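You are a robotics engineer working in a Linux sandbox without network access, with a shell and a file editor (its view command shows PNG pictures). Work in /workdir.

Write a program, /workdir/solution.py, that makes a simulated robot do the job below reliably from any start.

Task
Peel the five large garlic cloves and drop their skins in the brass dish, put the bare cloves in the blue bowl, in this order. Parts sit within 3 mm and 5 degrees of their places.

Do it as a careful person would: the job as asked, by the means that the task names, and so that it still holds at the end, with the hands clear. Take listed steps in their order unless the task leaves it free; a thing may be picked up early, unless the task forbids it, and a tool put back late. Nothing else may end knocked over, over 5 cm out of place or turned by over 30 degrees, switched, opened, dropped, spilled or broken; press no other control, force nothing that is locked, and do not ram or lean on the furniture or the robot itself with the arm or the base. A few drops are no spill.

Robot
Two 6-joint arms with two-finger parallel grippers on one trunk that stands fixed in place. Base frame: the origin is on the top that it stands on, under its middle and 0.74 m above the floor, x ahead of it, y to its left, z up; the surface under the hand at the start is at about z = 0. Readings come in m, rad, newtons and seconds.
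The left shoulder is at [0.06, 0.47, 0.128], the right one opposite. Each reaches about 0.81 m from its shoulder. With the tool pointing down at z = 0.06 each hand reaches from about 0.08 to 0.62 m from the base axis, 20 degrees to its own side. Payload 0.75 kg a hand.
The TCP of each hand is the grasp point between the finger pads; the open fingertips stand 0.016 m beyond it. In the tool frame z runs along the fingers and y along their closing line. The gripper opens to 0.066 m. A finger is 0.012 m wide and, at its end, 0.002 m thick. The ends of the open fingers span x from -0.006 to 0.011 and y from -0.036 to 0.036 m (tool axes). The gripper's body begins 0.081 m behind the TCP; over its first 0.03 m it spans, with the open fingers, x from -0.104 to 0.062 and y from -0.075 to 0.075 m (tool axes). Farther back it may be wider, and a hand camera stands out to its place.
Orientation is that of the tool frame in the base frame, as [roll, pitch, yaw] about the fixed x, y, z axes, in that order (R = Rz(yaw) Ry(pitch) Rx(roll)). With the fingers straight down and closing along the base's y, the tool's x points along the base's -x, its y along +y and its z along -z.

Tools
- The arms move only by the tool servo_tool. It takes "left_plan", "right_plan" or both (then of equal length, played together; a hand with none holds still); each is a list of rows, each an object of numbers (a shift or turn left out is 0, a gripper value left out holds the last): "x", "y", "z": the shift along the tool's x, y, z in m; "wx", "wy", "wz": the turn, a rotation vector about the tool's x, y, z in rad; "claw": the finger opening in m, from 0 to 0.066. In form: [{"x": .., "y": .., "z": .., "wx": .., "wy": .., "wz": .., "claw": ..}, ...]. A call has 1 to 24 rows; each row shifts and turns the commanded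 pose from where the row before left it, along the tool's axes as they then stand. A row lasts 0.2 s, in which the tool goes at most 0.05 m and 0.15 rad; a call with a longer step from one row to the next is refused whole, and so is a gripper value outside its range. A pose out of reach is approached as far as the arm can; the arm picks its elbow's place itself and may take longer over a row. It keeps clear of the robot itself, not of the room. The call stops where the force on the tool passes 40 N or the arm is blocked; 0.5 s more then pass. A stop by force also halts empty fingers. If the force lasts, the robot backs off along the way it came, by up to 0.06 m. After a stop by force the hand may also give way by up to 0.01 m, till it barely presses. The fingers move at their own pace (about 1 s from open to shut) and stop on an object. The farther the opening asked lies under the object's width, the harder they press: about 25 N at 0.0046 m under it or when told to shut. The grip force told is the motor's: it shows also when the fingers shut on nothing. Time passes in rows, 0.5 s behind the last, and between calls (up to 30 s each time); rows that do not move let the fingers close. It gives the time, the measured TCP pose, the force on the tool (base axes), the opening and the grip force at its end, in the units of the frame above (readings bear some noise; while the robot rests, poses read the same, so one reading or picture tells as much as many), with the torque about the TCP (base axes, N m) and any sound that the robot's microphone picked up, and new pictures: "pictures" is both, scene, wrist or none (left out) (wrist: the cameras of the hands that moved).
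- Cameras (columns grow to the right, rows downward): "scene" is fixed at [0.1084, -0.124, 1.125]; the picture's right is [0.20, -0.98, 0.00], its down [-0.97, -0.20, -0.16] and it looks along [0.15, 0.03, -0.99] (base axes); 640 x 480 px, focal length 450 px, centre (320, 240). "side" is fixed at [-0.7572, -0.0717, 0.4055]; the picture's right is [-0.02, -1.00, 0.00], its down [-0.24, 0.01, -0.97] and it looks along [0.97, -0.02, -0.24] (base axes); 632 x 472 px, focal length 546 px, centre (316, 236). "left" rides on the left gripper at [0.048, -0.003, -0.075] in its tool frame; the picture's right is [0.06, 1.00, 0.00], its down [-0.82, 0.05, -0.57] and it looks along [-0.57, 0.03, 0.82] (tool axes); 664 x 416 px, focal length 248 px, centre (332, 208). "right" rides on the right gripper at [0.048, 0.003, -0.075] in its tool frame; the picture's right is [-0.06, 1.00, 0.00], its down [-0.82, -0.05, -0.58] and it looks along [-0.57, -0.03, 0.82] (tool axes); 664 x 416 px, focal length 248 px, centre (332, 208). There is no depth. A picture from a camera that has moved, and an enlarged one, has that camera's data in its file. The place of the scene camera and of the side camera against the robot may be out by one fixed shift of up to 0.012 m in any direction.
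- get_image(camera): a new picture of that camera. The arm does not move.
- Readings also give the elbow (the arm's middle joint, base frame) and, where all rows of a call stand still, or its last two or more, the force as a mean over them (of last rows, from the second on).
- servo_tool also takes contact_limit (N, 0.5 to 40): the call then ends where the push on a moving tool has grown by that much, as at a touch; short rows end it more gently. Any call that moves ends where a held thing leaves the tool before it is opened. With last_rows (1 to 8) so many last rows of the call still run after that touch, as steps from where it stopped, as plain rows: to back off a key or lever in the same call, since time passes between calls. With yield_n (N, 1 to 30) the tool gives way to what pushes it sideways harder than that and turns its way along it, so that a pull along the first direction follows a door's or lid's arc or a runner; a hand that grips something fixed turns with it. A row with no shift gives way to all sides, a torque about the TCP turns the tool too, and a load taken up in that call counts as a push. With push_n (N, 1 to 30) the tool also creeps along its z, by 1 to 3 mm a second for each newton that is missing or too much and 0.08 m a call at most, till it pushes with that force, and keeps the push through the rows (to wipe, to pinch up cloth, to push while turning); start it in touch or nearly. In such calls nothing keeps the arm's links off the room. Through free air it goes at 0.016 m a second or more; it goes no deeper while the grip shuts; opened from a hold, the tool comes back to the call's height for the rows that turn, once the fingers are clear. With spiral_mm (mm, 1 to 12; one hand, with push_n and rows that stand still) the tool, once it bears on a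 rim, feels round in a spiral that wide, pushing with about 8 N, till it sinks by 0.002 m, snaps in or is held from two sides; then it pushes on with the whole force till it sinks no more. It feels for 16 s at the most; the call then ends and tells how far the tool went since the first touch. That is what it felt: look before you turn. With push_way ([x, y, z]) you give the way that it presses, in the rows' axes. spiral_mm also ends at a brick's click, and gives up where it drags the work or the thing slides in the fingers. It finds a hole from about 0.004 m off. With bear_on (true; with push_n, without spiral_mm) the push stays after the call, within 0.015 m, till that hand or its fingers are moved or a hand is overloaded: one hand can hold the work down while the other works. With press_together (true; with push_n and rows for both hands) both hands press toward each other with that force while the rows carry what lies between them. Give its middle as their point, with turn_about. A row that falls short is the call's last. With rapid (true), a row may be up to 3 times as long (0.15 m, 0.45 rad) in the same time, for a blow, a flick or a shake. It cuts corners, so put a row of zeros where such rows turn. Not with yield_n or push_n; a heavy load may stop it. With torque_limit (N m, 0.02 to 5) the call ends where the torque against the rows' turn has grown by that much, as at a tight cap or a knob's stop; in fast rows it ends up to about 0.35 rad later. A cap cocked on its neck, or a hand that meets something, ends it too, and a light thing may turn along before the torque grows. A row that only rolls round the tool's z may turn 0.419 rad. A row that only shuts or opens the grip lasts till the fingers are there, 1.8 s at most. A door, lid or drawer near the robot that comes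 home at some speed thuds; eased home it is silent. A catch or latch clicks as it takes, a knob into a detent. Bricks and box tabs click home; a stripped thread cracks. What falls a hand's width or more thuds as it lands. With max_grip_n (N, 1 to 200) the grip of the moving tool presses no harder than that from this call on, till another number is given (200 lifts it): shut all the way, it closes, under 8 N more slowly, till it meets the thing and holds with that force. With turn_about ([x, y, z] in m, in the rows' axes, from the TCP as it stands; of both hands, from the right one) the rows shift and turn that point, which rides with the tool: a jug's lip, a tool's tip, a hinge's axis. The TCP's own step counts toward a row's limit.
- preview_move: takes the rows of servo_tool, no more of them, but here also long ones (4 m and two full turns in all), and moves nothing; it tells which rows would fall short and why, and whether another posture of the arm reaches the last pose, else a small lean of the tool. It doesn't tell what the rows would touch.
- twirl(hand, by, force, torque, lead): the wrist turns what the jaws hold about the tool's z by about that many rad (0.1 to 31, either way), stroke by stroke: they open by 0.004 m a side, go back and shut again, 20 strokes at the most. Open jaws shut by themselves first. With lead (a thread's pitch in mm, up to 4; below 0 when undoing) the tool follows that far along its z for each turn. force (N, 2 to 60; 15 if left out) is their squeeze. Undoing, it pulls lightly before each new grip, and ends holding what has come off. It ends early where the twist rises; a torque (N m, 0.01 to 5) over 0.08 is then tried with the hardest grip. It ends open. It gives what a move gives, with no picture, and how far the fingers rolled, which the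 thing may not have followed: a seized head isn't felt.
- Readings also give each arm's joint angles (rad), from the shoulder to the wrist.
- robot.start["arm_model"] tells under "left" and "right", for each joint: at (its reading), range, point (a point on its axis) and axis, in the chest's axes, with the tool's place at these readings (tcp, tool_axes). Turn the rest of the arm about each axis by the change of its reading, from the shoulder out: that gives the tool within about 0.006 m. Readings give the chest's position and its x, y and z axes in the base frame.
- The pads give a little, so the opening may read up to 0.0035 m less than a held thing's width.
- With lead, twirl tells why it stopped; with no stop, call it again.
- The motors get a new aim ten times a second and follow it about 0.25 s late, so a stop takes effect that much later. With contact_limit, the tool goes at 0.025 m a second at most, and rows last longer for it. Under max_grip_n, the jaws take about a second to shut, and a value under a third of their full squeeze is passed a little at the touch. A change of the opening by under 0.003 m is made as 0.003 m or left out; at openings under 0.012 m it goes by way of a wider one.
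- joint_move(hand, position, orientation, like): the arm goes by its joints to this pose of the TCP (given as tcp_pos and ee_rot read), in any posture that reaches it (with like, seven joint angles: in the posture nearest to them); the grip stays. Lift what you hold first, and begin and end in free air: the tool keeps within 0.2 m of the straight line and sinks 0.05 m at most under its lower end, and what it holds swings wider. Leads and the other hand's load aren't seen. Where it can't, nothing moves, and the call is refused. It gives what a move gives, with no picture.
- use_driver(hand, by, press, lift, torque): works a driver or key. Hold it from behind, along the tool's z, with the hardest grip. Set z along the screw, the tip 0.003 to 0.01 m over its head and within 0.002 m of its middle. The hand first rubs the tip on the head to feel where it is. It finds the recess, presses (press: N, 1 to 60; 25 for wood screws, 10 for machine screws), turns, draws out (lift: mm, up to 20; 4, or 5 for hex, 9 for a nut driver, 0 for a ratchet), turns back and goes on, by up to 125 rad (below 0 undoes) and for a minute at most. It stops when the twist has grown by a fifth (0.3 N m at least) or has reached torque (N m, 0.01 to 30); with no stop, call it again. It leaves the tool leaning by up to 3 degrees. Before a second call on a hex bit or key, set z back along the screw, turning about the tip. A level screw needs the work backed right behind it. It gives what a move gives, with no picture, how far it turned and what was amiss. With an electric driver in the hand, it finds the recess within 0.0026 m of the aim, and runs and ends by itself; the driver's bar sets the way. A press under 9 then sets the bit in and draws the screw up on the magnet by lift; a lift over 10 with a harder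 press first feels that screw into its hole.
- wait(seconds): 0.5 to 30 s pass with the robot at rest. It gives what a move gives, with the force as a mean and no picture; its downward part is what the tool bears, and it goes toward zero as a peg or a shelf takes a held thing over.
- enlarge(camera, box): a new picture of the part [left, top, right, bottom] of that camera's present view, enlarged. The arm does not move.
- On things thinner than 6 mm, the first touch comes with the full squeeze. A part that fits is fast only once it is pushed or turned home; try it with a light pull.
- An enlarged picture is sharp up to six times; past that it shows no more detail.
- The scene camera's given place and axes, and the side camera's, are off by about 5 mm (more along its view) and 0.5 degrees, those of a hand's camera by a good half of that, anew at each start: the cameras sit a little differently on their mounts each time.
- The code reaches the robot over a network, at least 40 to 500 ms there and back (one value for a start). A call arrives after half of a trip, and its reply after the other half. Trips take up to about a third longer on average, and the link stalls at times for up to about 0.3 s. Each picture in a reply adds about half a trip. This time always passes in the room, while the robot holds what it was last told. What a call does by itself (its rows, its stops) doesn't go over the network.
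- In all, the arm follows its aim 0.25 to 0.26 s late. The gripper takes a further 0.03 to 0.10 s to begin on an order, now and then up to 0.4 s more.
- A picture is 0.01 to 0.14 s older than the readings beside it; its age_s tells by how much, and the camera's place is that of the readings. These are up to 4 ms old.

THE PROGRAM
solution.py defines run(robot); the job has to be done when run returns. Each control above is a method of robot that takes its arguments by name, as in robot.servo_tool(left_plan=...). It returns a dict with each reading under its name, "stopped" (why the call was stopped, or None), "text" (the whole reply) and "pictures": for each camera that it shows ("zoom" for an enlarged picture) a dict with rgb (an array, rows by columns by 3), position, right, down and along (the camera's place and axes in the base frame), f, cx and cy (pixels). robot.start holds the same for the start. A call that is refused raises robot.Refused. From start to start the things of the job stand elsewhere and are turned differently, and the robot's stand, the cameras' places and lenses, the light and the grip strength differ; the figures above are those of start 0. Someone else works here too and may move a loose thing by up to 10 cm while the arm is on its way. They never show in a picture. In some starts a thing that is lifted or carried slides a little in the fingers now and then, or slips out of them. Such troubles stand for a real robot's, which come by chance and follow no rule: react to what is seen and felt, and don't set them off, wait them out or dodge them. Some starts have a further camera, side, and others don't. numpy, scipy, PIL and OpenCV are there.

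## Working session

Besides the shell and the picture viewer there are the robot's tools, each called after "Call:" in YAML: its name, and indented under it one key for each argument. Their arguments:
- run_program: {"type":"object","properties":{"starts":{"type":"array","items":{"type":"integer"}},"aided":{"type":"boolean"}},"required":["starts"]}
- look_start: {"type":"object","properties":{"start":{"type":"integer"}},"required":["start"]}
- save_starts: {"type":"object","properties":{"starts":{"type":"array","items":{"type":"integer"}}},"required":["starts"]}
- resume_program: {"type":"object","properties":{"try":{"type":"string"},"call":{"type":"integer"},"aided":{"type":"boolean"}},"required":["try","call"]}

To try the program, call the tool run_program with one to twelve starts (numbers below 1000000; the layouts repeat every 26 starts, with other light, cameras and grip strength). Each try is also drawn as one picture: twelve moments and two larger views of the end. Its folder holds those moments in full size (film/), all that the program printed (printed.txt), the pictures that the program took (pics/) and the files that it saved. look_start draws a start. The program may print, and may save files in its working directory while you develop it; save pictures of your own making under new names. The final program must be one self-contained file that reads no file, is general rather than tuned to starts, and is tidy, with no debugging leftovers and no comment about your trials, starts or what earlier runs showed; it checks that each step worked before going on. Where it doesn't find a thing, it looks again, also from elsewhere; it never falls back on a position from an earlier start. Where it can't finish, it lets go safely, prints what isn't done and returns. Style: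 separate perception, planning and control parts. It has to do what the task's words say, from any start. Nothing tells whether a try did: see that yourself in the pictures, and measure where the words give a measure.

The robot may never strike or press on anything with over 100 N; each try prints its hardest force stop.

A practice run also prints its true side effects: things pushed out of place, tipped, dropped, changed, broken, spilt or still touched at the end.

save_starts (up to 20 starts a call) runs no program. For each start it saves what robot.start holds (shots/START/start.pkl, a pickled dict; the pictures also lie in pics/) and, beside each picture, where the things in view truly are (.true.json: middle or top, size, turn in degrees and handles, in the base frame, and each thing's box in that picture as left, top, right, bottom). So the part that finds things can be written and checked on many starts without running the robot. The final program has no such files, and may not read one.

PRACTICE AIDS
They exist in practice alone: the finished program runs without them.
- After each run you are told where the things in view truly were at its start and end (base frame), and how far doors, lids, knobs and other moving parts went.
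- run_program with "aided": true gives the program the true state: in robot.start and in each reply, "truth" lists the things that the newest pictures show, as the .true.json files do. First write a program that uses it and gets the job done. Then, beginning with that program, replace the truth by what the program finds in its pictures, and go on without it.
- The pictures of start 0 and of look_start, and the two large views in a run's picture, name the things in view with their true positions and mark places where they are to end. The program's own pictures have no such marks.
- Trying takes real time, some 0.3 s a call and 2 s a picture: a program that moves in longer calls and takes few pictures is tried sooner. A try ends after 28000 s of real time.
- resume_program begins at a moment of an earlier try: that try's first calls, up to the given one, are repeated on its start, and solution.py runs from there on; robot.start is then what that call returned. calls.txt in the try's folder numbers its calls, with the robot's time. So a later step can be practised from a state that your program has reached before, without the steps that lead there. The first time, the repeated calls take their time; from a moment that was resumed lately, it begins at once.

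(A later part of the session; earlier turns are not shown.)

```bash
cd /workdir && cat src/d_plan.py src/e_arm.py
```

```text
# ======================================================================================
# Planning
# ======================================================================================

TRAVEL_Z = 0.12                     # the fingertips and what they hold clear every rim
LEANS = np.radians([0, 12, 24, 36])
PEEL_LEAN = np.radians(35)
PEEL_POSE = Pose(np.array([0.40, 0.03, TRAVEL_Z]), tool_axes(-np.pi / 2, PEEL_LEAN))
PAD = np.array([0.003, 0.0, 0.009])     # where the pads bear, in the tool frame
PAD_EDGE = 0.0102                       # the pads' edge there, along the tool's x
ROOT_GRIP = 0.0115                      # that edge's station on a clove, just short of the skin
TAIL_GRIP = 0.041
HAND_DISCS = np.array([[-0.105, 0.0, -0.11], [-0.06, 0.0, -0.11], [0.0, -0.045, -0.09], [0.0, 0.045, -0.09],
                       [0.035, 0.0, -0.09]])       # with a radius of 0.03 they cover the gripper's body
LOOKOUTS = ((0.42, 0.10, 0.0), (0.52, 0.30, 0.0), (0.22, 0.16, 0.0),       # x, y and twist of the left hand;
            (0.22, 0.30, -2.3), (0.28, 0.45, 0.0))                          # the right one mirrors them


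def rolled(pose, angle):
    return Pose(pose.p, pose.R @ turn([0, 0, angle]))


def path_between(a, b, step, more_roll=0.0):
    """Poses on the straight way from a to b, one for each row, with some more roll about the tool's z."""
    axis = np.cross(a.R[:, 2], b.R[:, 2])
    swing = axis * np.arctan2(np.linalg.norm(axis), a.R[:, 2] @ b.R[:, 2]) / (np.linalg.norm(axis) + 1e-12)
    roll = turn_of((turn(swing) @ a.R).T @ b.R)[2] + more_roll
    count = int(np.ceil(max(np.linalg.norm(b.p - a.p) / step, np.hypot(np.linalg.norm(swing), roll) / 0.14, 1e-3)))
    shares = np.arange(1, count + 1) / count
    return [rolled(Pose(a.p + t * (b.p - a.p), turn(t * swing) @ a.R), t * roll) for t in shares]


class Reach:
    """What one arm can do, from the model that the robot gives."""

    def __init__(self, start, hand):
        model = start["arm_model"][hand]
        self.moving = [k for k, (low, high) in enumerate(model["range"]) if high > low]
        chest = Pose(np.array(start["chest position"]), np.array(start["chest axes"], float).T)
        self.zero = np.array(model["at"])[self.moving]
        self.range = np.array(model["range"])[self.moving]
        self.points = chest.place(model["point"])[self.moving]
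        self.axes = np.array([unit(chest.R @ model["axis"][k]) for k in self.moving])
        self.tool = chest @ Pose(np.array(model["tcp"]), Rotation.from_matrix(np.array(model["tool_axes"]).T).as_matrix())
        self.shoulder = self.points[0]
        self.side = np.sign(self.shoulder[1])
        self.posts = ((self.shoulder, 0.07), (chest.p, 0.03))       # parts of the robot, with their radii
        self.gate = np.array([0.36, 0.28 * self.side, TRAVEL_Z])    # here the hand has room to spin
        self.rest = at_height(self.shoulder + [0.30, 0.0, 0.0], 0.2)

    def forward(self, joints):
        """The tool's pose and its Jacobian."""
        link, points, axes = Pose(np.zeros(3), np.eye(3)), [], []
        for R, point, axis in zip(turn(self.axes * (joints - self.zero)[:, None]), self.points, self.axes):
            points.append(link.place(point))
            axes.append(link.R @ axis)
            link = link @ Pose(point - R @ point, R)
        tool = link @ self.tool
        return tool, np.hstack([np.cross(axes, tool.p - np.array(points)), axes]).T

    def follow(self, joints, poses):
        """For each pose, how far it is rolled beyond the last joint's range; None if one is out of reach."""
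        overrolls = []
        for pose in poses:
            for _ in range(15):
                tool, jacobian = self.forward(joints)
                error = np.r_[pose.p - tool.p, turn_of(pose.R @ tool.R.T)]
                if np.linalg.norm(error) < 1e-3:
                    break
                joints = joints + jacobian.T @ np.linalg.solve(jacobian @ jacobian.T + 1e-5 * np.eye(6), error)
            excess = joints - np.clip(joints, self.range[:, 0] + 0.05, self.range[:, 1] - 0.05)
            if np.linalg.norm(error) > 1e-3 or np.abs(excess[:-1]).max() > 0.03:
                return None
            overrolls.append(np.sign(self.axes[-1] @ self.tool.R[:, 2]) * excess[-1])
        return overrolls

    def route(self, joints, start, target, step, spin):
        """The path to a pose, rolling the way round that the wrist allows, and no farther than it allows."""
        options = []
        for more in (0, 2 * np.pi, -2 * np.pi) if spin else (0,):
            path = path_between(start, target, step, more)
            overrolls = self.follow(joints, path)
            if overrolls is None:
                return None
            options.append((abs(overrolls[-1]), [rolled(pose, -over) for pose, over in zip(path, overrolls)]))
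            if options[-1][0] < 0.06:
                break
        return min(options, key=lambda option: option[0])[1]

    def has_room(self, pose):
        """Whether the gripper stays clear of the robot's posts and of what is behind the counter."""
        discs = pose.place(HAND_DISCS)
        return discs[:, 0].max() + 0.03 < COUNTER[1, 0] and all(
            apart(disc, post) > radius + 0.03 for disc in discs for post, radius in self.posts)

    def can_work_at(self, pose):
        poses = [near.shifted(0.025 * heading(self.outward(pose.p))) for near in (pose.backed_to(TRAVEL_Z), pose)]
        path = path_between(self.tool, poses[0], 0.08) + poses[1:]
        return self.has_room(pose) and self.has_room(poses[0]) and self.follow(self.zero, path) is not None

    def outward(self, point):
        return azimuth_of(point - self.shoulder)

    def twist(self, pose):
        """How far the hand is turned from the middle of its range, where its camera side faces the shoulder."""
        return wrapped(azimuth_of(pose.R[:, 0]) - self.outward(pose.p) - np.pi)

    def twisted(self, point, twist, lean=0.0):
        """A pose with this twist, the fingers down or leaning away from the shoulder to reach farther."""
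        return Pose(point, tool_axes(self.outward(point) + np.pi + twist, lean, self.outward(point)))

    def upright(self, point, azimuth):
        """A pose at this point that leans no more than it has to; None if the point is out of reach."""
        poses = (Pose(point, tool_axes(azimuth, lean, self.outward(point))) for lean in LEANS)
        return next(filter(self.can_work_at, poses), None)


def plan_view(clouds):
    """Points of obstacles as seen from above, for asking how far the nearest one is."""
    return KDTree(np.vstack([*clouds, [[9.0, 9.0, 0.0]]])[:, :2])


def fingertips(pose, gap):
    return pose.place([[x, y, TIP_Z] for x in (TIP_NEAR, TIP_FAR) for y in (-gap / 2, gap / 2)])


def span(piece, R):
    """The middle of what lies between pads with these axes, and its width along their closing line."""
    middle = piece.at(0.018 if piece.kind is SKIN else 0.013)
    x, y, _ = ((piece.points - middle) @ R).T
    between = y[np.abs(x) < 0.012]
    return middle + R[:, 1] * (between.min() + between.max()) / 2, np.ptp(between)


@dataclass(frozen=True)
class Grasp:
    """How a lying piece is taken. The grip by the root end, for peeling, follows the clove's direction.

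    With `drag` the piece is not lifted, only drawn so far out of an awkward spot.
    """
    reach: Reach
    R: np.ndarray
    opening: float
    by_root: bool = False
    drag: np.ndarray = None

    @staticmethod
    def for_peeling(clove, reach=None):
        return Grasp(reach, tool_axes(clove.azimuth), NARROW_OPEN, by_root=True)

    def ideal(self, piece):
        if not self.by_root:
            return Pose(span(piece, self.R)[0] - self.R @ PAD, self.R)
        R = tool_axes(piece.azimuth)
        return Pose(piece.at(ROOT_GRIP) - R @ [PAD_EDGE, 0.0, PAD[2]], R)

    def lift(self, piece):
        """How far the hand has to stay above its ideal place to keep the fingertips off the floor."""
        floor = piece.belly[2] - BELLY_HEIGHT
        return max(0.0, floor + 0.001 - fingertips(self.ideal(piece), self.opening)[:, 2].min())

    def pose(self, piece):
        return self.ideal(piece).shifted(self.lift(piece) * UP)


class GraspPlanner:
    """Chooses how to take one lying piece; `failed` are the tool axes that did not work on it before."""

    def __init__(self, piece, scene, reaches, failed):
        self.piece, self.reaches, self.failed = piece, reaches, failed
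        self.home = scene.places.get(piece.holder)
        self.vessels = {vessel: middle for vessel, middle in scene.places.items() if vessel is not piece.holder}
        self.neighbours = plan_view([other.points for other in scene.pieces if other is not piece])
        nearest = min(self.vessels.values(), key=lambda middle: apart(middle, piece.belly), default=np.zeros(3))
        self.toward_vessel = azimuth_of(nearest - piece.belly)
        self.free = -heading(self.toward_vessel) if self.home is None else heading(azimuth_of(self.home - piece.belly))

    def axes(self):
        """Each arm with the tool axes to try: upright, leaning to reach far, or leaning in under a rim."""
        under_rim = [(lean, self.toward_vessel + aside)
                     for lean in np.radians([15, 30, 38, 45]) for aside in (-0.5, 0.0, 0.5)]
        for reach in self.reaches:
            for lean, way in [(lean, reach.outward(self.piece.belly)) for lean in LEANS] + under_rim:
                for skew in np.radians(np.arange(0, 360, 15)):
                    yield reach, tool_axes(self.piece.azimuth + skew, lean, way)

    def grips(self):
        if self.piece.kind is WHOLE:
            yield Grasp.for_peeling(self.piece, self.reaches[0])
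        for reach, R in self.axes():
            yield Grasp(reach, R, float(np.clip(span(self.piece, R)[1] + 0.015, NARROW_OPEN, WIDE_OPEN)))

    def drags(self):
        return (Grasp(reach, R, WIDE_OPEN, drag=0.025 * self.free) for reach, R in self.axes())

    def cost(self, grasp):
        piece, pose, dragging = self.piece, grasp.pose(self.piece), grasp.drag is not None
        hand, sight = (pose.place(points) for points in hand_points(grasp.opening))
        body, tips = hand[(hand - pose.p) @ pose.R[:, 2] < -0.08], fingertips(pose, grasp.opening + 0.004)
        intrusion = max([0.0] + [vessel.intrusion(middle, np.vstack([hand, sight]))
                                 for vessel, middle in self.vessels.items()])
        askew = abs(grasp.R[:, 0] @ self.free if dragging else grasp.R[:, 1] @ piece.axis)
        cramped = piece.holder is PLATE and not dragging and (
            askew > 0.55 or max(apart(tip, self.home) for tip in tips) > PLATE.radius - 0.008)
        if cramped or intrusion > 0.02 or body[:, 2].min() < 0.02:
            return np.inf
        crowded = self.neighbours.query(tips[:, :2])[0].min() < 0.004
        tried = sum(np.linalg.norm(turn_of(R.T @ grasp.R)) < 0.7 for R in self.failed)
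        awkward = (np.arccos(-grasp.R[2, 2].clip(-1, 1)) + 0.8 * askew + 0.02 * abs(grasp.reach.twist(pose))
                   + 0.3 * (grasp.reach is not self.reaches[piece.kind is SKIN]))
        return awkward + 80 * intrusion + 100 * grasp.lift(piece) + 2 * crowded + 0.6 * tried - 1.5 * grasp.by_root

    def best(self):
        """The best grip; a drag instead where no grip fits, and after every second try that failed."""
        for ways in (self.drags, self.grips) if len(self.failed) % 3 == 2 else (self.grips, self.drags):
            for cost, grasp in sorted(((self.cost(grasp), grasp) for grasp in ways()), key=lambda pair: pair[0]):
                if cost < np.inf and grasp.reach.can_work_at(grasp.pose(self.piece)):
                    return grasp
        return None


def lookouts(reach, places):
    """Poses from which a hand's camera sees under the bowl's rim, and then over this arm's half of the counter."""
    for bearing in np.radians([30, 90, 150]) * reach.side if BOWL in places else ():
        point = at_height(places[BOWL] + 0.17 * heading(bearing), 0.14)
        yield from filter(None, [reach.upright(point, bearing)])
    for x, y, twist in LOOKOUTS:
        yield reach.twisted(np.array([x, y * reach.side, 0.24]), twist * reach.side)


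def pinch_pose(clove, back):
    """The right hand's pose with its fingertips at the tail of a held clove, or `back` short of it."""
    R = tool_axes(azimuth_of(-clove.axis), PEEL_LEAN)
    return Pose(clove.at(TAIL_GRIP) - R @ [0.0078 - 0.25 * back, 0.0, PAD[2] + back], R)


def release_poses(reach, twist_now, held, middle, room, obstacles, drop):
    """Poses for letting go of a held piece over the freest parts of a round place, the best first."""
    spots = level_grid(middle[:2] - room, middle[:2] + room, 0.005, middle[2]).reshape(-1, 3)
    near = plan_view([obstacles])
    options = []
    for lean in LEANS:
        for twist in np.radians(np.arange(-150, 151, 30)):
            R = reach.twisted(middle, twist, lean).R
            hand = Pose(-R @ held.belly, R)
            outline = np.vstack([held.carried(hand).points[::7], fingertips(hand, 0.03)])
            laid = (spots[:, None] + outline)[..., :2]
            space = np.minimum(near.query(laid)[0], room - np.linalg.norm(laid - middle[:2], axis=2)).min(1)
            best = np.argmax(np.minimum(space, 0.025) - 0.01 * np.linalg.norm(spots - reach.shoulder, axis=1))
            pose = hand.shifted(spots[best] + UP * (drop - outline[:, 2].min()))
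            options.append((0.01 * abs(twist - twist_now) - 10 * min(space.max(), 0.02), pose))
        yield from (pose for _, pose in sorted(options, key=lambda option: option[0]) if reach.can_work_at(pose))
        options.clear()


@dataclass
class Scene:
    """Where the vessels stand, what lies about, and how many pieces of a kind are at their goal."""
    places: dict
    pieces: list
    arrived: dict

    def add_strays(self, pieces, doubt):
        """Notes the pieces that lie on the open counter, unless, within `doubt`, they may be known already."""
        known = [(old.belly, 0.015 + doubt) for old in self.pieces if old.holder in (PLATE, OPEN)]
        known += [(middle, PLATE.radius - 0.004) for vessel, middle in self.places.items() if vessel is PLATE]
        self.pieces += [new for new in pieces if all(apart(new.belly, middle) > radius for middle, radius in known)]

    def to_do(self):
        """The pieces that need work in each of the task's two steps."""
        astray = [piece for piece in self.pieces if piece.holder is not GOALS.get(piece.kind)]
        return [piece for piece in astray if piece.kind.skin], [piece for piece in astray if not piece.kind.skin]

    @property
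    def missing(self):
        """Whether a clove or a skin is not accounted for."""
        kinds = [piece.kind for step in self.to_do() for piece in step]
        return any(self.arrived.get(kind, 0) + kinds.count(kind) + kinds.count(WHOLE) < CLOVES for kind in GOALS)

    def obstacles(self, vessel):
        """Points to keep away from when putting something into this vessel, or onto the counter."""
        rim = np.array([heading(angle) for angle in np.arange(0, 2 * np.pi, 0.1)])
        vessels = [middle + (other.radius + 0.3 * other.rim) * share * rim
                   for other, middle in self.places.items() if other is not vessel for share in (1.0, 0.7, 0.4)]
        later_grips = [fingertips(Grasp.for_peeling(piece).pose(piece), NARROW_OPEN)
                       for piece in self.pieces if piece.kind is WHOLE]
        return np.vstack([piece.points[::3] for piece in self.pieces] + vessels + later_grips + [np.empty((0, 3))])


# ======================================================================================
# Control
# ======================================================================================

STIFFNESS = 2700        # N for each m that an arm is sent beyond what it touches


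class Overhead:
    """The fixed camera above the counter."""

    def __init__(self, robot):
        self.robot = robot
        self.last = View.of(robot.start["pictures"]["scene"])

    def look(self):
        self.last = View.of(self.robot.get_image(camera="scene")["pictures"]["scene"], self.last.tint)
        return self.last

    def look_around(self, middle, reach):
        square = middle + reach * np.array([heading(k * np.pi / 4) for k in range(8)])
        reply = self.robot.enlarge(camera="scene", box=self.last.box_around(square, 0))
        return View.of(reply["pictures"]["zoom"], self.last.tint)


class Arm:
    """One arm with its gripper and camera. It keeps track of the pose that it has commanded."""

    def __init__(self, robot, hand):
        self.robot, self.hand = robot, hand
        self.reach = Reach(robot.start, hand)
        self.reading = robot.start
        self.command = self.pose
        first = View.of(robot.start["pictures"][hand])
        self.lens = replace(first, pose=self.pose.inverse() @ first.pose)
        self.held = None            # the piece between the fingers, in the tool frame
        self.grip_gap = 0.0         # the opening at which they shut on it
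        self.sag = 0.0              # how much higher than its true height the hand read at the last grip

    @property
    def pose(self):
        return Pose(np.array(self.reading[self.hand + "_tcp_pos"], float),
                    Rotation.from_euler("xyz", self.reading[self.hand + "_ee_rot"]).as_matrix())

    @property
    def eye(self):
        return self.pose.place(self.lens.pose.p)

    @property
    def gap(self):
        return self.reading[self.hand + "_finger_gap"]

    @property
    def push(self):
        """How hard the hand bears down, give or take the joints' friction."""
        return self.reading[self.hand + "_force"][2]

    @property
    def joints(self):
        return np.array(self.reading[self.hand + "_joint angles"])[self.reach.moving]

    def holds(self):
        """Whether the hand still has a piece, by a fresh reading of the fingers."""
        if self.held is not None:
            self.pause()
            if self.gap < min(self.grip_gap - 0.005, 0.002):
                self.held = None
        return self.held is not None

    def play(self, poses, claw=None, **options):
        """Sends the poses as rows, and checks that the hand came along."""
        rows, last = [], self.command
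        for pose in poses:
            for part in path_between(last, pose, 0.045):
                step, last = last.inverse() @ part, part
                rows.append(dict(zip(("x", "y", "z", "wx", "wy", "wz"), map(float, np.r_[step.p, turn_of(step.R)]))))
        if claw is not None:
            rows[0]["claw"] = float(claw)
        for first in range(0, len(rows), 24):
            try:
                self.reading = self.robot.servo_tool(**{self.hand + "_plan": rows[first:first + 24]}, **options)
            except self.robot.Refused as refusal:
                self.command = self.pose
                raise Trouble(f"a move of the {self.hand} hand was refused: {refusal}")
            if self.reading["stopped"]:
                self.command = self.pose
                if "left the tool" in self.reading["stopped"]:
                    self.held = None
                raise Trouble(f"the {self.hand} hand stopped: {self.reading['stopped']}")
        lag = self.pose.inverse() @ last
        if np.linalg.norm(lag.p) > 0.035 or np.linalg.norm(turn_of(lag.R)) > 0.15:
            self.command = self.pose
            raise Trouble(f"the {self.hand} hand did not get where it was sent")
        self.command = last

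    def pause(self):
        self.play([self.command] * 3)

    def move(self, target, step=0.04, spin=False, **options):
        path = self.reach.route(self.joints, self.command, target, step, spin)
        if path is None:
            raise Trouble(f"a pose is out of the {self.hand} arm's reach")
        self.play(path + path[-1:], **options)

    def rise(self):
        if self.pose.p[2] < TRAVEL_Z - 0.015:
            self.move(self.command.backed_to(TRAVEL_Z + 0.008), step=0.02)

    def travel(self, target, shun=(), **options):
        """Goes high to a pose, through the gate if the straight way is tight or leads over a shunned disc."""
        self.rise()
        path = self.reach.route(self.joints, self.command, target, 0.04, spin=True)
        if path and all(self.reach.has_room(pose) and all(apart(pose.p, middle) > radius for middle, radius in shun)
                        for pose in path[:-1]):
            return self.play(path + path[-1:], **options)
        self.move(self.reach.twisted(self.reach.gate, self.reach.twist(self.command)))
        self.move(self.reach.twisted(self.reach.gate, self.reach.twist(target)), spin=True)
        self.move(target, **options)

    def park(self):
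        if np.linalg.norm(self.command.p - self.reach.rest) > 0.03:
            self.travel(self.reach.twisted(self.reach.rest, np.clip(self.reach.twist(self.command), -2.5, 2.5)))

    def allowed(self, target):
        """A near pose with its roll cut to what the wrist can do from here."""
        path = self.reach.route(self.joints, self.command, target, 0.08, spin=False)
        return path[-1] if path else target

    def is_at(self, target, within):
        return np.all(np.abs((self.pose.inverse() @ target).p) < within)

    def settle(self, target, within):
        """Brings the reading to the target, `within` along each of the tool's axes, against sag and friction."""
        target, unanswered = self.allowed(target), 0.0
        for _ in range(8):
            before = self.pose
            near, lack = self.is_at(target, within), target.p - before.p
            if near and np.linalg.norm(turn_of(target.R @ before.R.T)) < 0.04:
                return
            shift = lack * max(1.0, 0.0015 / np.linalg.norm(lack)) if unanswered and not near else lack
            if unanswered > 0.014 or np.linalg.norm(self.command.p + shift - target.p) > 0.028:
                return
            self.move(Pose(self.command.p + shift, target.R @ before.R.T @ self.command.R), step=0.012)
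            if self.push > 12:
                self.move(self.command.shifted((self.push - 3) / STIFFNESS * UP))
                target = Pose(at_height(target.p, max(target.p[2], self.pose.p[2])), target.R)
            stuck = (self.pose.p - before.p) @ lack < 0.25 * lack @ lack
            unanswered = unanswered + np.linalg.norm(shift) if stuck else 0.0

    def touch_down(self):
        """Feels for what is below with the fingertips, and lifts them just off it. Gives its height."""
        lowest = self.pose.p[2] - 0.02
        for _ in range(22):
            if self.push > 9 or self.pose.p[2] < lowest:
                break
            self.play([self.command.shifted(-0.002 * UP)] * 2)
        touching = self.pose
        self.play([self.command.shifted(max(self.push, 0) / STIFFNESS * UP)] * 2)
        self.settle(touching.shifted(0.0016 * UP), (0.003, 0.003, 0.0008))
        return fingertips(touching, self.gap)[:, 2].min()

    def grip(self, force):
        self.play([self.command] * 3, claw=0.0, max_grip_n=force)
        self.grip_gap = self.gap

    def open(self, gap):
        self.play([self.command] * 3, claw=gap)
        self.held = None

    def look(self, points=None, margin=0):
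        """A picture of the hand's camera in the base frame, enlarged around the points if given."""
        whole = replace(self.lens, pose=self.pose @ self.lens.pose)
        if points is None:
            picture = self.robot.get_image(camera=self.hand)["pictures"][self.hand]
        else:
            picture = self.robot.enlarge(camera=self.hand, box=whole.box_around(points, margin))["pictures"]["zoom"]
        return replace(View.of(picture, whole.tint), pose=whole.pose)

    def see(self, expected, slack, turn_doubt):
        """A close look at a piece; None if it is not about where it is expected."""
        margin = 6 + slack * self.lens.f / np.linalg.norm(expected.belly - self.eye)
        return measure(self.look(expected.points, margin), expected, slack, turn_doubt)

    def calibrate(self):
        """Finds where the camera truly sits on the hand. Tells whether the fingertips were made out."""
        view = self.look(self.pose.place(fingertip_edges(self.gap)[0]), margin=28)
        mount, found = fit_mount(replace(view, pose=self.lens.pose), self.gap)
        if found:
            self.lens = replace(self.lens, pose=mount)
        return found
```

```bash
cd /workdir && cat src/f_job.py
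```

```text
# ======================================================================================
# The job
# ======================================================================================

LYING_DOUBT = (0.8, 0.1, 0.3)       # how far a piece may be turned about its axes from what is expected
TRACKED_DOUBT = (0.5, 0.08, 0.1)
HELD_DOUBT = (0.15, 0.25, 0.15)
GRIP_FORCE = 12
TAIL_GAPS = (0.0023, 0.0045)        # the fingers' opening when they have a tail well between them
MOST_ROUNDS, MOST_TRIES = 45, 6


class Job:
    def __init__(self, robot):
        self.overhead = Overhead(robot)
        self.left, self.right = Arm(robot, "left"), Arm(robot, "right")
        self.scene = Scene({}, [], {})
        self.released = []              # the vessel for each piece that was put down
        self.tries = []                 # the piece and the tool's axes for each try that came to nothing
        self.worth_searching = True
        self.peeling = True             # the task's first step is not done yet

    # ---- looking ----

    def calibrate(self, arm):
        for twist in (0.0, 1.2, -1.2):
            if arm.calibrate():
                return
            arm.travel(arm.reach.twisted(at_height(arm.reach.gate, 0.2), twist))

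    def search_views(self, places):
        """Pictures of the whole counter by the hands' cameras."""
        for arm in (self.right, self.left):
            for pose in lookouts(arm.reach, places):
                with suppress(Trouble):
                    arm.travel(pose, claw=WIDE_OPEN)
                yield arm.look()
            arm.park()

    def find_vessels(self):
        view = self.overhead.look()
        places = {vessel: find_vessel(view, vessel) for vessel in (PLATE, BOWL, DISH)}
        if any(middle is None for middle in places.values()):
            for view in self.search_views({}):
                places = {vessel: find_vessel(view, vessel) if middle is None else middle
                          for vessel, middle in places.items()}
        return {vessel: middle for vessel, middle in places.items() if middle is not None}

    def survey(self):
        """Looks into the vessels, and over the whole counter if that does not account for everything."""
        scene = Scene(self.find_vessels(), [], {})
        for vessel, middle in scene.places.items():
            view = self.overhead.look_around(middle, vessel.radius + 0.035)
            found = [piece for piece in find_pieces(view, vessel) if apart(piece.belly, middle) < vessel.radius - 0.004]
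            scene.pieces += found
            for kind in (kind for kind, goal in GOALS.items() if goal is vessel):
                heaped = min(count_heap(view, kind), self.released.count(vessel))
                scene.arrived[kind] = max(heaped, sum(piece.kind is kind for piece in found))
        for tile in level_grid((0.11, -0.42), (0.6, 0.5), 0.28, 0.0).reshape(-1, 3):
            shown = self.overhead.last.shows(tile + np.outer((-0.1, 0.1), (1, 0, 0))).any()
            if shown and (scene.missing or not any(scene.to_do())):
                scene.add_strays(find_pieces(self.overhead.look_around(tile, 0.23), OPEN), doubt=0.003)
        if scene.missing and self.worth_searching:
            known = len(scene.pieces)
            for view in self.search_views(scene.places):
                found = find_pieces(aligned(view, scene.places[BOWL]) if BOWL in scene.places else view, OPEN)
                scene.add_strays([piece for piece in found if apart(piece.belly, view.pose.p) < 0.3], doubt=0.04)
                if not scene.missing:
                    break
            self.clear_hands()
            self.worth_searching = len(scene.pieces) > known
        self.scene = scene

    def shunned(self, arm):
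        """The vessels that the piece in this hand must not fall into, as discs."""
        wrong = {WHOLE: (BOWL, DISH), SKIN: (BOWL,), BARE: (BOWL, DISH) if self.peeling else (DISH,)}[arm.held.kind]
        return [(middle, vessel.radius + 0.03) for vessel, middle in self.scene.places.items() if vessel in wrong]

    # ---- taking a piece ----

    def tried(self, piece):
        """The tool axes of the earlier tries at such a piece in this place."""
        return [R for old, R in self.tries if old.kind is piece.kind and apart(piece.belly, old.belly) < 0.018]

    def approach(self, arm, piece, grasp):
        """Hovers over a piece, and follows it if it lies elsewhere. Gives it as the hand's camera sees it."""
        for _ in range(4):
            hover = grasp.pose(piece).backed_to(TRAVEL_Z)
            arm.travel(hover.shifted(at_height(0.025 * hover.R[:, 0], 0.0)), claw=grasp.opening)
            piece = recognise(arm.look(piece.points, 130), piece)
            pose = grasp.pose(piece)
            if abs(turn_of(arm.allowed(pose).R.T @ pose.R)[2]) < 0.16 and (pose.R[:, 0] @ hover.R[:, 0]) > 0.9:
                return piece
            if not arm.reach.can_work_at(pose):
                break
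        raise Trouble(f"the hand can't line up with the {piece.kind.name}")

    def straddle(self, arm, piece, grasp):
        """Lowers the open fingers around a piece, by sight and, where that is less sure, by touch."""
        floor = None

        def see(doubt=TRACKED_DOUBT):
            seen = arm.see(piece, 0.005, doubt) or (None if grasp.drag is None else piece)
            if seen is None:
                raise Trouble(f"the {piece.kind.name} was lost from sight")
            if span(seen, grasp.pose(seen).R)[1] > grasp.opening - 0.004:
                raise Trouble(f"the {piece.kind.name} lies too much across the fingers")
            return seen if floor is None else seen.levelled(arm.eye, floor)

        piece = see(LYING_DOUBT)
        tolerance = np.array([0.001, 0.002, 0.0015] if grasp.by_root else [0.003, 0.003, 0.004])
        for height, within in ((0.03, 0.004), (0.005, 0.0025)):
            arm.settle(grasp.pose(piece).backed(height), within)
            piece = see()
        if not grasp.by_root:
            arm.settle(grasp.pose(piece).shifted(0.004 * UP), (0.003, 0.0025, 0.006))
            floor = arm.touch_down()
            piece = see()
        for _ in range(3):
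            if not arm.is_at(grasp.pose(piece), tolerance):
                arm.settle(grasp.pose(piece), 0.7 * tolerance)
                piece = see()
        if not arm.is_at(grasp.pose(piece), tolerance + 0.0025):
            raise Trouble(f"the fingers can't get around the {piece.kind.name}")
        return piece

    def drag(self, arm, piece, grasp):
        """Draws a straddled piece along by its top, with the fingertips higher than the plate's rim."""
        width = span(piece, grasp.R)[1]
        arm.settle(grasp.pose(piece).shifted((PLATE.rim - PLATE.floor) * UP), (0.003, 0.003, 0.0008))
        arm.play([arm.command] * 3, claw=0.8 * width, max_grip_n=GRIP_FORCE)
        with suppress(Trouble):
            arm.move(arm.command.shifted(grasp.drag), step=0.005)
        arm.open(min(width + 0.01, WIDE_OPEN))

    def pick(self, piece):
        """Takes a lying piece, or frees it. Tells whether it is held by its root end, ready for peeling."""
        grasp = GraspPlanner(piece, self.scene, (self.left.reach, self.right.reach), self.tried(piece)).best()
        self.tries.append((piece, grasp.R if grasp else np.eye(3)))
        if grasp is None:
            raise Trouble(f"the {piece.kind.name} is out of reach")
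        arm = self.left if grasp.reach is self.left.reach else self.right
        seen = self.straddle(arm, self.approach(arm, piece, grasp), grasp)
        if grasp.drag is not None:
            self.drag(arm, seen, grasp)
            return False
        arm.grip(GRIP_FORCE)
        if not 0.006 < arm.gap < grasp.opening - 0.008:
            arm.open(grasp.opening)
            raise Trouble(f"the fingers missed the {piece.kind.name}")
        arm.held = seen.carried(arm.pose.inverse())
        arm.sag = seen.belly[2] - BELLY_HEIGHT - piece.holder.floor
        self.scene.pieces = [other for other in self.scene.pieces if other is not piece]
        arm.rise()
        self.tries.pop()
        return grasp.by_root

    # ---- peeling ----

    def pinch_tail(self, clove):
        """Shuts the right hand on the tail of the held clove. Gives the clove as that hand sees it."""
        right = self.right

        def see(slack):
            seen = right.see(clove, slack, (0.15, 0.1, 0.12))
            if seen is None:
                raise Trouble("the right hand does not see the held clove")
            return seen

        if np.linalg.norm(right.pose.p - PEEL_POSE.p) > 0.15:
            right.travel(pinch_pose(clove, 0.085).shifted([0.0, -0.08, 0.0]), claw=0.025)
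        right.move(pinch_pose(clove, 0.085), claw=0.025)
        clove = see(0.045)
        right.settle(pinch_pose(clove, 0.026), 0.005)
        clove = see(0.008)
        back, tolerance = 0.0, np.array([0.002, 0.0015, 0.0025])
        for tries_left in (2, 1, 0):
            for _ in range(3):
                if not right.is_at(pinch_pose(clove, back), tolerance):
                    right.settle(pinch_pose(clove, back), 0.75 * tolerance)
                    clove = see(0.004)
            right.grip(200)
            wrong = np.sign(right.gap - np.clip(right.gap, *TAIL_GAPS))
            if not wrong or not tries_left:
                return clove
            right.open(0.025)
            clove, back = see(0.004), back + 0.0025 * wrong

    def peel(self):
        """Holds the clove up with the left hand and draws its skin off with the right one."""
        left, right = self.left, self.right
        left.travel(PEEL_POSE, self.shunned(left))
        for _ in range(3):
            clove = left.see(left.held.carried(left.pose), 0.012, HELD_DOUBT)
            if clove is None:
                raise Trouble("the clove is not in the left hand as it should be")
            left.held = clove.carried(left.pose.inverse())
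            clove = self.pinch_tail(clove)
            right.held = Piece(SKIN, right.pose.inverse() @ clove.pose)
            with suppress(Trouble):
                right.move(right.command.shifted(0.018 * clove.axis), step=0.002)
                right.move(right.command.shifted(0.032 * clove.axis), step=0.008)
            if not left.holds():
                right.held = right.held and replace(right.held, kind=WHOLE)
                raise Trouble("the clove came out of the left hand")
            bare = replace(left.held, kind=BARE)
            seen = left.see(bare.carried(left.pose), 0.005, HELD_DOUBT)
            drawn_off = right.held and right.gap > 0.001 and apart(right.pose.p, clove.belly) > 0.055
            if seen or drawn_off:
                left.held = seen.carried(left.pose.inverse()) if seen else bare
                return
            right.open(0.025)
        raise Trouble("the skin did not come off")

    # ---- putting a piece down ----

    def hover_over(self, arm, vessel, release_pose):
        """Carries the held piece over a vessel. Gives the vessel's middle as the hand's camera sees it."""
        middle = self.scene.places.get(vessel)
        for _ in range(4):
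            if middle is None:
                arm.park()
                self.scene.places.update(self.find_vessels())
                middle = self.scene.places.get(vessel)
                continue
            pose = release_pose(middle)
            above = at_height((pose.p + middle) / 2, 0.13 + 0.75 * vessel.rim)
            hover = arm.reach.upright(above, azimuth_of(pose.R[:, 0])) or pose.backed_to(TRAVEL_Z)
            arm.travel(hover, self.shunned(arm))
            expected, middle = middle, find_vessel(arm.look(), vessel)
            if middle is not None and apart(middle, expected) < 0.04:
                return middle
        raise Trouble(f"the {vessel.name} was not found")

    def put(self, arm, vessel):
        """Lets go of the held piece low in a vessel, or on the open counter within the other arm's reach."""
        seen = middle = np.array([0.45, -0.09 * arm.reach.side, 0.0]) if vessel is OPEN else self.scene.places.get(vessel)
        drop = 0.018 if vessel in (BOWL, DISH) else 0.003

        def release_pose(middle):
            obstacles = self.scene.obstacles(vessel) + (0 if seen is None else middle - seen)
            pose = next(release_poses(arm.reach, arm.reach.twist(arm.pose), arm.held, middle + arm.sag * UP,
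                                      vessel.room, obstacles, drop), None)
            if pose is None:
                raise Trouble(f"the {arm.hand} hand can't reach the place for the {arm.held.kind.name}")
            return pose

        if vessel is not OPEN:
            middle = self.hover_over(arm, vessel, release_pose)
        pose = release_pose(middle)
        arm.travel(pose.backed_to(TRAVEL_Z), self.shunned(arm))
        arm.settle(pose.backed(0.012), 0.006)
        arm.settle(pose, 0.002)
        arm.open(min(arm.gap + 0.014, WIDE_OPEN))
        self.released.append(vessel)
        arm.rise()

    def clear_hands(self):
        """Brings what each hand holds to its next place, and parks the hands."""
        places = {self.right: {SKIN: DISH, BARE: OPEN if self.peeling else BOWL},
                  self.left: {WHOLE: PLATE, BARE: PLATE if self.peeling else BOWL}}
        for arm in places:
            for tries_left in (2, 1, 0):
                try:
                    if arm.holds():
                        self.put(arm, places[arm].get(arm.held.kind, OPEN) if tries_left else OPEN)
                except Trouble as trouble:
                    print(f"Could not put a piece down: {trouble}")
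                    self.worth_searching = True
            arm.park()
        if self.left.held or self.right.held:
            raise Trouble("a hand is not free")

    # ---- the whole job ----

    def next_piece(self):
        """What to work on, in the task's order; None if nothing is left that can be done."""
        first, second = ([piece for piece in step if len(self.tried(piece)) < MOST_TRIES]
                         for step in self.scene.to_do())
        self.peeling = bool(first)
        return min(first or second, key=lambda piece: (len(self.tried(piece)), piece.kind is WHOLE), default=None)

    def work(self):
        for arm in (self.left, self.right):
            self.calibrate(arm)
        for _ in range(MOST_ROUNDS):
            try:
                self.clear_hands()
                self.survey()
                piece = self.next_piece()
                if piece is None:
                    return
                if self.pick(piece):
                    self.peel()
            except (Trouble, ValueError) as trouble:
                print(f"Trying again: {trouble}")
                self.worth_searching = True

    def let_go(self):
        """Leaves the hands empty and clear, whatever has happened."""
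        for arm in (self.right, self.left):
            for step in (lambda: arm.holds() and self.put(arm, OPEN), lambda: arm.open(WIDE_OPEN), arm.park):
                with suppress(Trouble):
                    step()

    def report(self):
        for piece in sum(self.scene.to_do(), []):
            print(f"Not done: one {piece.kind.name} is left near {np.round(piece.belly[:2], 2)}.")
        for kind, vessel in GOALS.items():
            count = self.scene.arrived.get(kind, 0)
            print(f"{'Done' if count >= CLOVES else 'Not confirmed'}: {count} of {CLOVES} {kind.name}s "
                  f"are made out in the {vessel.name}.")


def run(robot):
    job = Job(robot)
    try:
        job.work()
    except Exception as error:
        print(f"Giving up: {error!r}")
    job.let_go()
    job.report()
```

```bash
cd /workdir && cat ed.py chaos.py dev.py t16.py lr.sh; ls runs | tail -30
```

```text
def sub(f,a,b):
    s=open(f).read(); assert s.count(a)==1,(f,a,s.count(a))
    open(f,'w').write(s.replace(a,b))
A,B,C,D,E,F=['/workdir/src/'+x+'.py' for x in('a_head','b_shapes','c_vision','d_plan','e_arm','f_job')]

# ---- practice-only stress test ----
_rng=[None]; _budget=[4]; _stale=[1]; _wrong=[1]
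_play=Arm.play
def _p(self,poses,claw=None,**o):
    if _rng[0] is None: _rng[0]=np.random.default_rng(int(abs(self.robot.start['left_tcp_pos'][0]*1e6+self.robot.start['right_force'][2]*1e3)))
    r=_rng[0]
    if self.held is not None and _budget[0] and len(poses)>4 and self.pose.p[2]>0.1 and apart(poses[-1].p,self.pose.p)>0.1 and r.random()<0.17:
        _budget[0]-=1; k=int(r.integers(1,len(poses)-2)); name=self.held.kind.name
        _play(self,poses[:k]); log('CHAOS drop',name,mm(self.pose.p)); _play(self,poses[k:k+3],claw=0.04); self.held=None
        raise Trouble('TEST drop '+name)
    _play(self,poses,claw,**o)
Arm.play=_p
_ho=Job.hover_over
def _h(self,arm,vessel,rp):
    if _stale[0] and vessel in self.scene.places and _rng[0].random()<0.1:
        _stale[0]-=1; d=_rng[0].uniform(.04,.1)*heading(_rng[0].uniform(0,6.3)); log('CHAOS stale',vessel.name,mm(d)); self.scene.places[vessel]=self.scene.places[vessel]+d
    return _ho(self,arm,vessel,rp)
Job.hover_over=_h
_put=Job.put
def _w(self,arm,vessel):
    if _wrong[0] and _rng[0].random()<0.12 and vessel in (DISH,PLATE):
        _wrong[0]-=1; log('CHAOS wrong vessel',arm.held.kind.name); sh=self.shunned; self.shunned=lambda a:[]
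        try: _put(self,arm,BOWL); self.released.pop()
        finally: del self.shunned
        return
    _put(self,arm,vessel)
Job.put=_w
def print(*a):
    log('PRINT',*a)
    if a[0].startswith(('Not','Done','Giv')): _print(a[0][:100])


# ---- development harness ----
import pickle as _pk, time as _time, sys as _sys
np.set_printoptions(precision=4,suppress=True,linewidth=200)
def mm(v): return np.round(np.asarray(v)*1e3,1).tolist()
def deg(v): return np.round(np.degrees(v),1).tolist()
_N=[0]; _T=[0.0]; _CALL=[0]; _LOG=open('log.txt','w'); _T0=_time.time()
def log(*a): _LOG.write(f'[{_CALL[0]} {_T[0]:.0f}s] '+' '.join(map(str,a))+'\n'); _LOG.flush()
_print=print
def print(*a): log('PRINT',*a); _print(f'[{_CALL[0]}]',*[str(x)[:170] for x in a])
def snap(view,tag,pieces=(),edge=None,circle=None,keep=None):
    im=np.ascontiguousarray(view.rgb.copy())
    for p in pieces:
        for part in p.kind.parts: cv2.polylines(im,[cv2.convexHull(np.clip((view.project(p.pose.place(part))-.5)*16,-1e5,1e5).astype(np.int32))],True,{WHOLE:(0,255,255),BARE:(0,255,0),SKIN:(255,0,0)}[p.kind],1,cv2.LINE_AA,4)
    if edge is not None:
        for q in edge: cv2.circle(im,(int(q[0]),int(q[1])),1,(255,255,0),-1)
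    _N[0]+=1; name=f'd{_CALL[0]:04d}_{tag}'
    cv2.imwrite(name+'.jpg',im[...,::-1],[cv2.IMWRITE_JPEG_QUALITY,80])
    _pk.dump((view.pose.p,view.pose.R,view.f,view.centre,view.tint,keep,cv2.imencode('.png',view.rgb)[1]),open(name+'.pkl','wb'))
_measure=measure
def measure(view,expected,slack,td):
    measure.dbg=None; r=_measure(view,expected,slack,td); d=measure.dbg; k=expected.kind.name[0]
    keep=(k,expected.pose.p,expected.pose.R,slack,td)
    if d is None: log('measure',k,'NONE'); snap(view,'mNONE',[expected],keep=keep)
    else:
        log('measure',k,'ok' if r else 'REJECT','mis',mm(d[2]),'cov',round(d[3],2),'moved',mm(d[0].place(BELLY)-expected.belly),deg(turn_of(expected.pose.R.T@d[0].R)))
        snap(view,'m' if r else 'mREJ',[Piece(expected.kind,d[0])],d[1],keep=keep)
    return r
_fp=find_pieces
def find_pieces(view,holder):
    find_pieces.dbg=[]; P=_fp(view,holder); log("pieces",holder.name[:5],[(p.kind.name[0],np.round(p.belly[:2]*1e3).astype(int).tolist(),'up' if p.axis[2]>.7 else round(np.degrees(p.azimuth)),float(m)) for p,m in zip(P,find_pieces.dbg)]); snap(view,"p",P,keep=holder.name); return P
_fv=find_vessel
def find_vessel(view,vessel):
    r=_fv(view,vessel); d=find_vessel.dbg; log('vessel',vessel.name,None if r is None else mm(r[:2]),np.round(100*d[0]).astype(int),np.round(100*d[1]).astype(int))
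    if view.pose.p[2]<0.7: snap(view,'v',edge=None if r is None else view.project(np.array([at_height(r,vessel.rim)+vessel.radius*heading(a) for a in np.arange(0,6.3,0.05)])),keep=vessel.material)
    return r
def _wrap(cls,name):
    f=getattr(cls,name)
    def g(self,*a,**k):
        log('>>',name,*[getattr(x,'hand',None) or getattr(x,'name',None) or (x.kind.name+str(mm(x.belly)) if isinstance(x,Piece) else '') for x in a]); return f(self,*a,**k)
    setattr(cls,name,g)
for _n in ('survey','pick','peel','put','search_views','let_go'): _wrap(Job,_n)
_settle=Arm.settle
def _s(self,target,within):
    c=_CALL[0]; _settle(self,target,within); log('  settle',self.hand[0],_CALL[0]-c,'calls, off',mm((self.pose.inverse()@target).p),deg(turn_of(self.pose.R.T@target.R)),'lag',mm(self.pose.p-self.command.p),'F',self.reading[self.hand+'_force'])
Arm.settle=_s
_grip=Arm.grip
def _g(self,force): _grip(self,force); log('  grip',self.hand[0],self.gap,self.reading[self.hand+'_grip_force'],'at',mm(self.pose.p),'q',np.round(self.joints,2).tolist())
Arm.grip=_g
class _Robot:
    def __init__(s,r): s.r=r; s.start=r.start; s.Refused=r.Refused; s.tr=open('trace.txt','w')
    def __getattr__(s,n):
        def f(**k):
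            _CALL[0]+=1; r=getattr(s.r,n)(**k); _T[0]=r.get('time',_T[0])
            if n=='servo_tool':
                h='left' if 'left_plan' in k else 'right'
                s.tr.write(f"{_CALL[0]} {_T[0]} {h} rows {len(k[h+'_plan'])} {mm(r[h+'_tcp_pos'])} F {r[h+'_force']} gap {r[h+'_finger_gap']} {r[h+'_grip_force']} q {np.round(r[h+'_joint angles'],2).tolist()}\n"); s.tr.flush()
                extra=[l for l in r['text'].split('\n') if l and not l.startswith(('time','left_','right_','chest','truth'))]
                if extra or r['stopped']: log('TEXT',r['stopped'],str(extra)[:400])
            if r.get('truth') and n in('enlarge','get_image'):
                s.tr.write(f"{_CALL[0]} truth "+str([(t['name'][6:11],np.round(np.array(t['centre'])*1e3).astype(int).tolist(),t['yaw'],t['tilt']) for t in r['truth']])+'\n')
            return r
        return f
_run=run
def run(robot):
    _run(_Robot(robot)); _print('calls',_CALL[0],'real',round(_time.time()-_T0))
_td=Arm.touch_down
def _t(self):
    c=_CALL[0]; p=self.pose.p; f=_td(self); log('  touch',self.hand[0],_CALL[0]-c,'calls, moved',mm(self.pose.p-p),'floor',mm(f),'F',self.reading[self.hand+'_force']); return f
Arm.touch_down=_t
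_ap=Job.approach
def _a(self,arm,piece,g):
    pose=g.pose(piece); h,si=(pose.place(x) for x in hand_points(g.opening))
    log('grasp',arm.hand,'root' if g.by_root else 'DRAG' if g.drag is not None else '','lean',round(np.degrees(np.arccos(-g.R[2,2].clip(-1,1)))),'az',round(np.degrees(azimuth_of(g.R[:,0]))),'open',mm(g.opening),'intr',[mm(v.intrusion(m,np.vstack([h,si]))) for v,m in self.scene.places.items()]); return _ap(self,arm,piece,g)
Job.approach=_a
from lib import *
import time
s=pickle.load(open('shots/19/start.pkl','rb')); L,R=Reach(s,'left'),Reach(s,'right')
def desc(g,p,places):
    if g is None: return 'NONE'
    pose=g.pose(p); h,si=(pose.place(x) for x in hand_points(g.opening)); i=max(v.intrusion(m,np.vstack([h,si])) for v,m in places.items() if v is not p.holder)
    return f"{'L' if g.reach is L else 'R'}{np.degrees(np.arccos(-g.R[2,2].clip(-1,1))):.0f}/{g.opening*1e3:.0f}/{max(i,0)*1e3:.0f}"
if __name__=='__main__':
  for places in ({PLATE:np.array([.15,.19,0]),BOWL:np.array([.24,-.05,0]),DISH:np.array([.12,-.24,0])},{PLATE:np.array([.15,.28,0]),BOWL:np.array([.24,.05,0]),DISH:np.array([.12,-.14,0])}):
    print([ [np.round(p.p[:2],2).tolist() for p in lookouts(r,places) if p.p[2]<.2] for r in (L,R)])
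    for r in (0.068,0.095,0.125):
      for d in (0,90):
        out=[];t=time.time()
        for b in range(-150,181,30):
            p=Piece.resting(BARE,at_height(places[BOWL]+r*heading(np.radians(b)),0.008),np.radians(b+d))
            out.append(desc(GraspPlanner(p,Scene(places,[p],{}),(L,R),[]).best(),p,places))
        print(r,d,*out,round((time.time()-t)/12,1))
#!/bin/sh
# lr.sh RUN FROM TO [width]
./lg.sh $1 ${4:-170} | awk -v a=$2 -v b=$3 '{c=substr($1,2)+0} c>=a&&c<=b' | grep -v "vessel .*\[0\.\|vessel .*\[1\." 
020_start0
020_start1
020_start15
020_start20
020_start3
020_start4
020_start5
020_start8
021_start3
022_start0
023_start10045
023_start11138
023_start12231
023_start1301
023_start208
023_start2394
023_start3487
023_start4580
023_start5673
023_start6766
023_start7859
023_start8952
024_start26
024_start29
024_start31
024_start36
024_start45
024_start46
024_start49
024_start51
```

```bash
cd /workdir && ls runs/024_start45 | head -20; ls runs/024_start45 | wc -l; grep -n "" runs/024_start45/calls.txt | sed -n 605,630p | cut -c1-260
```

```text
calls.txt
d0006_p.jpg
d0006_p.pkl
d0007_p.jpg
d0007_p.pkl
d0008_p.jpg
d0008_p.pkl
d0011_p.jpg
d0011_p.pkl
d0014_p.jpg
d0014_p.pkl
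d0015_m.jpg
d0015_m.pkl
d0017_m.jpg
d0017_m.pkl
d0019_m.jpg
d0019_m.pkl
d0024_m.jpg
d0024_m.pkl
d0030_m.jpg
712
605:605 830.2 s enlarge
606:606 830.6 s enlarge
607:607 830.9 s enlarge
608:608 831.3 s enlarge
609:609 831.6 s enlarge
610:610 837.5 s servo_tool
611:611 838.6 s servo_tool
612:612 838.7 s enlarge
613:613 839.1 s enlarge
614:614 841.5 s servo_tool
615:615 842.6 s servo_tool
616:616 842.7 s enlarge
617:617 844.3 s servo_tool
618:618 845.4 s servo_tool
619:619 845.5 s enlarge
620:620 846.7 s servo_tool
621:621 847.8 s servo_tool
622:622 848.8 s servo_tool
623:623 848.9 s enlarge
624:624 850.1 s servo_tool
625:625 851.2 s servo_tool
626:626 852.2 s servo_tool
627:627 852.4 s enlarge
628:628 854.9 s servo_tool
629:629 857.0 s servo_tool
630:630 859.7 s servo_tool
```

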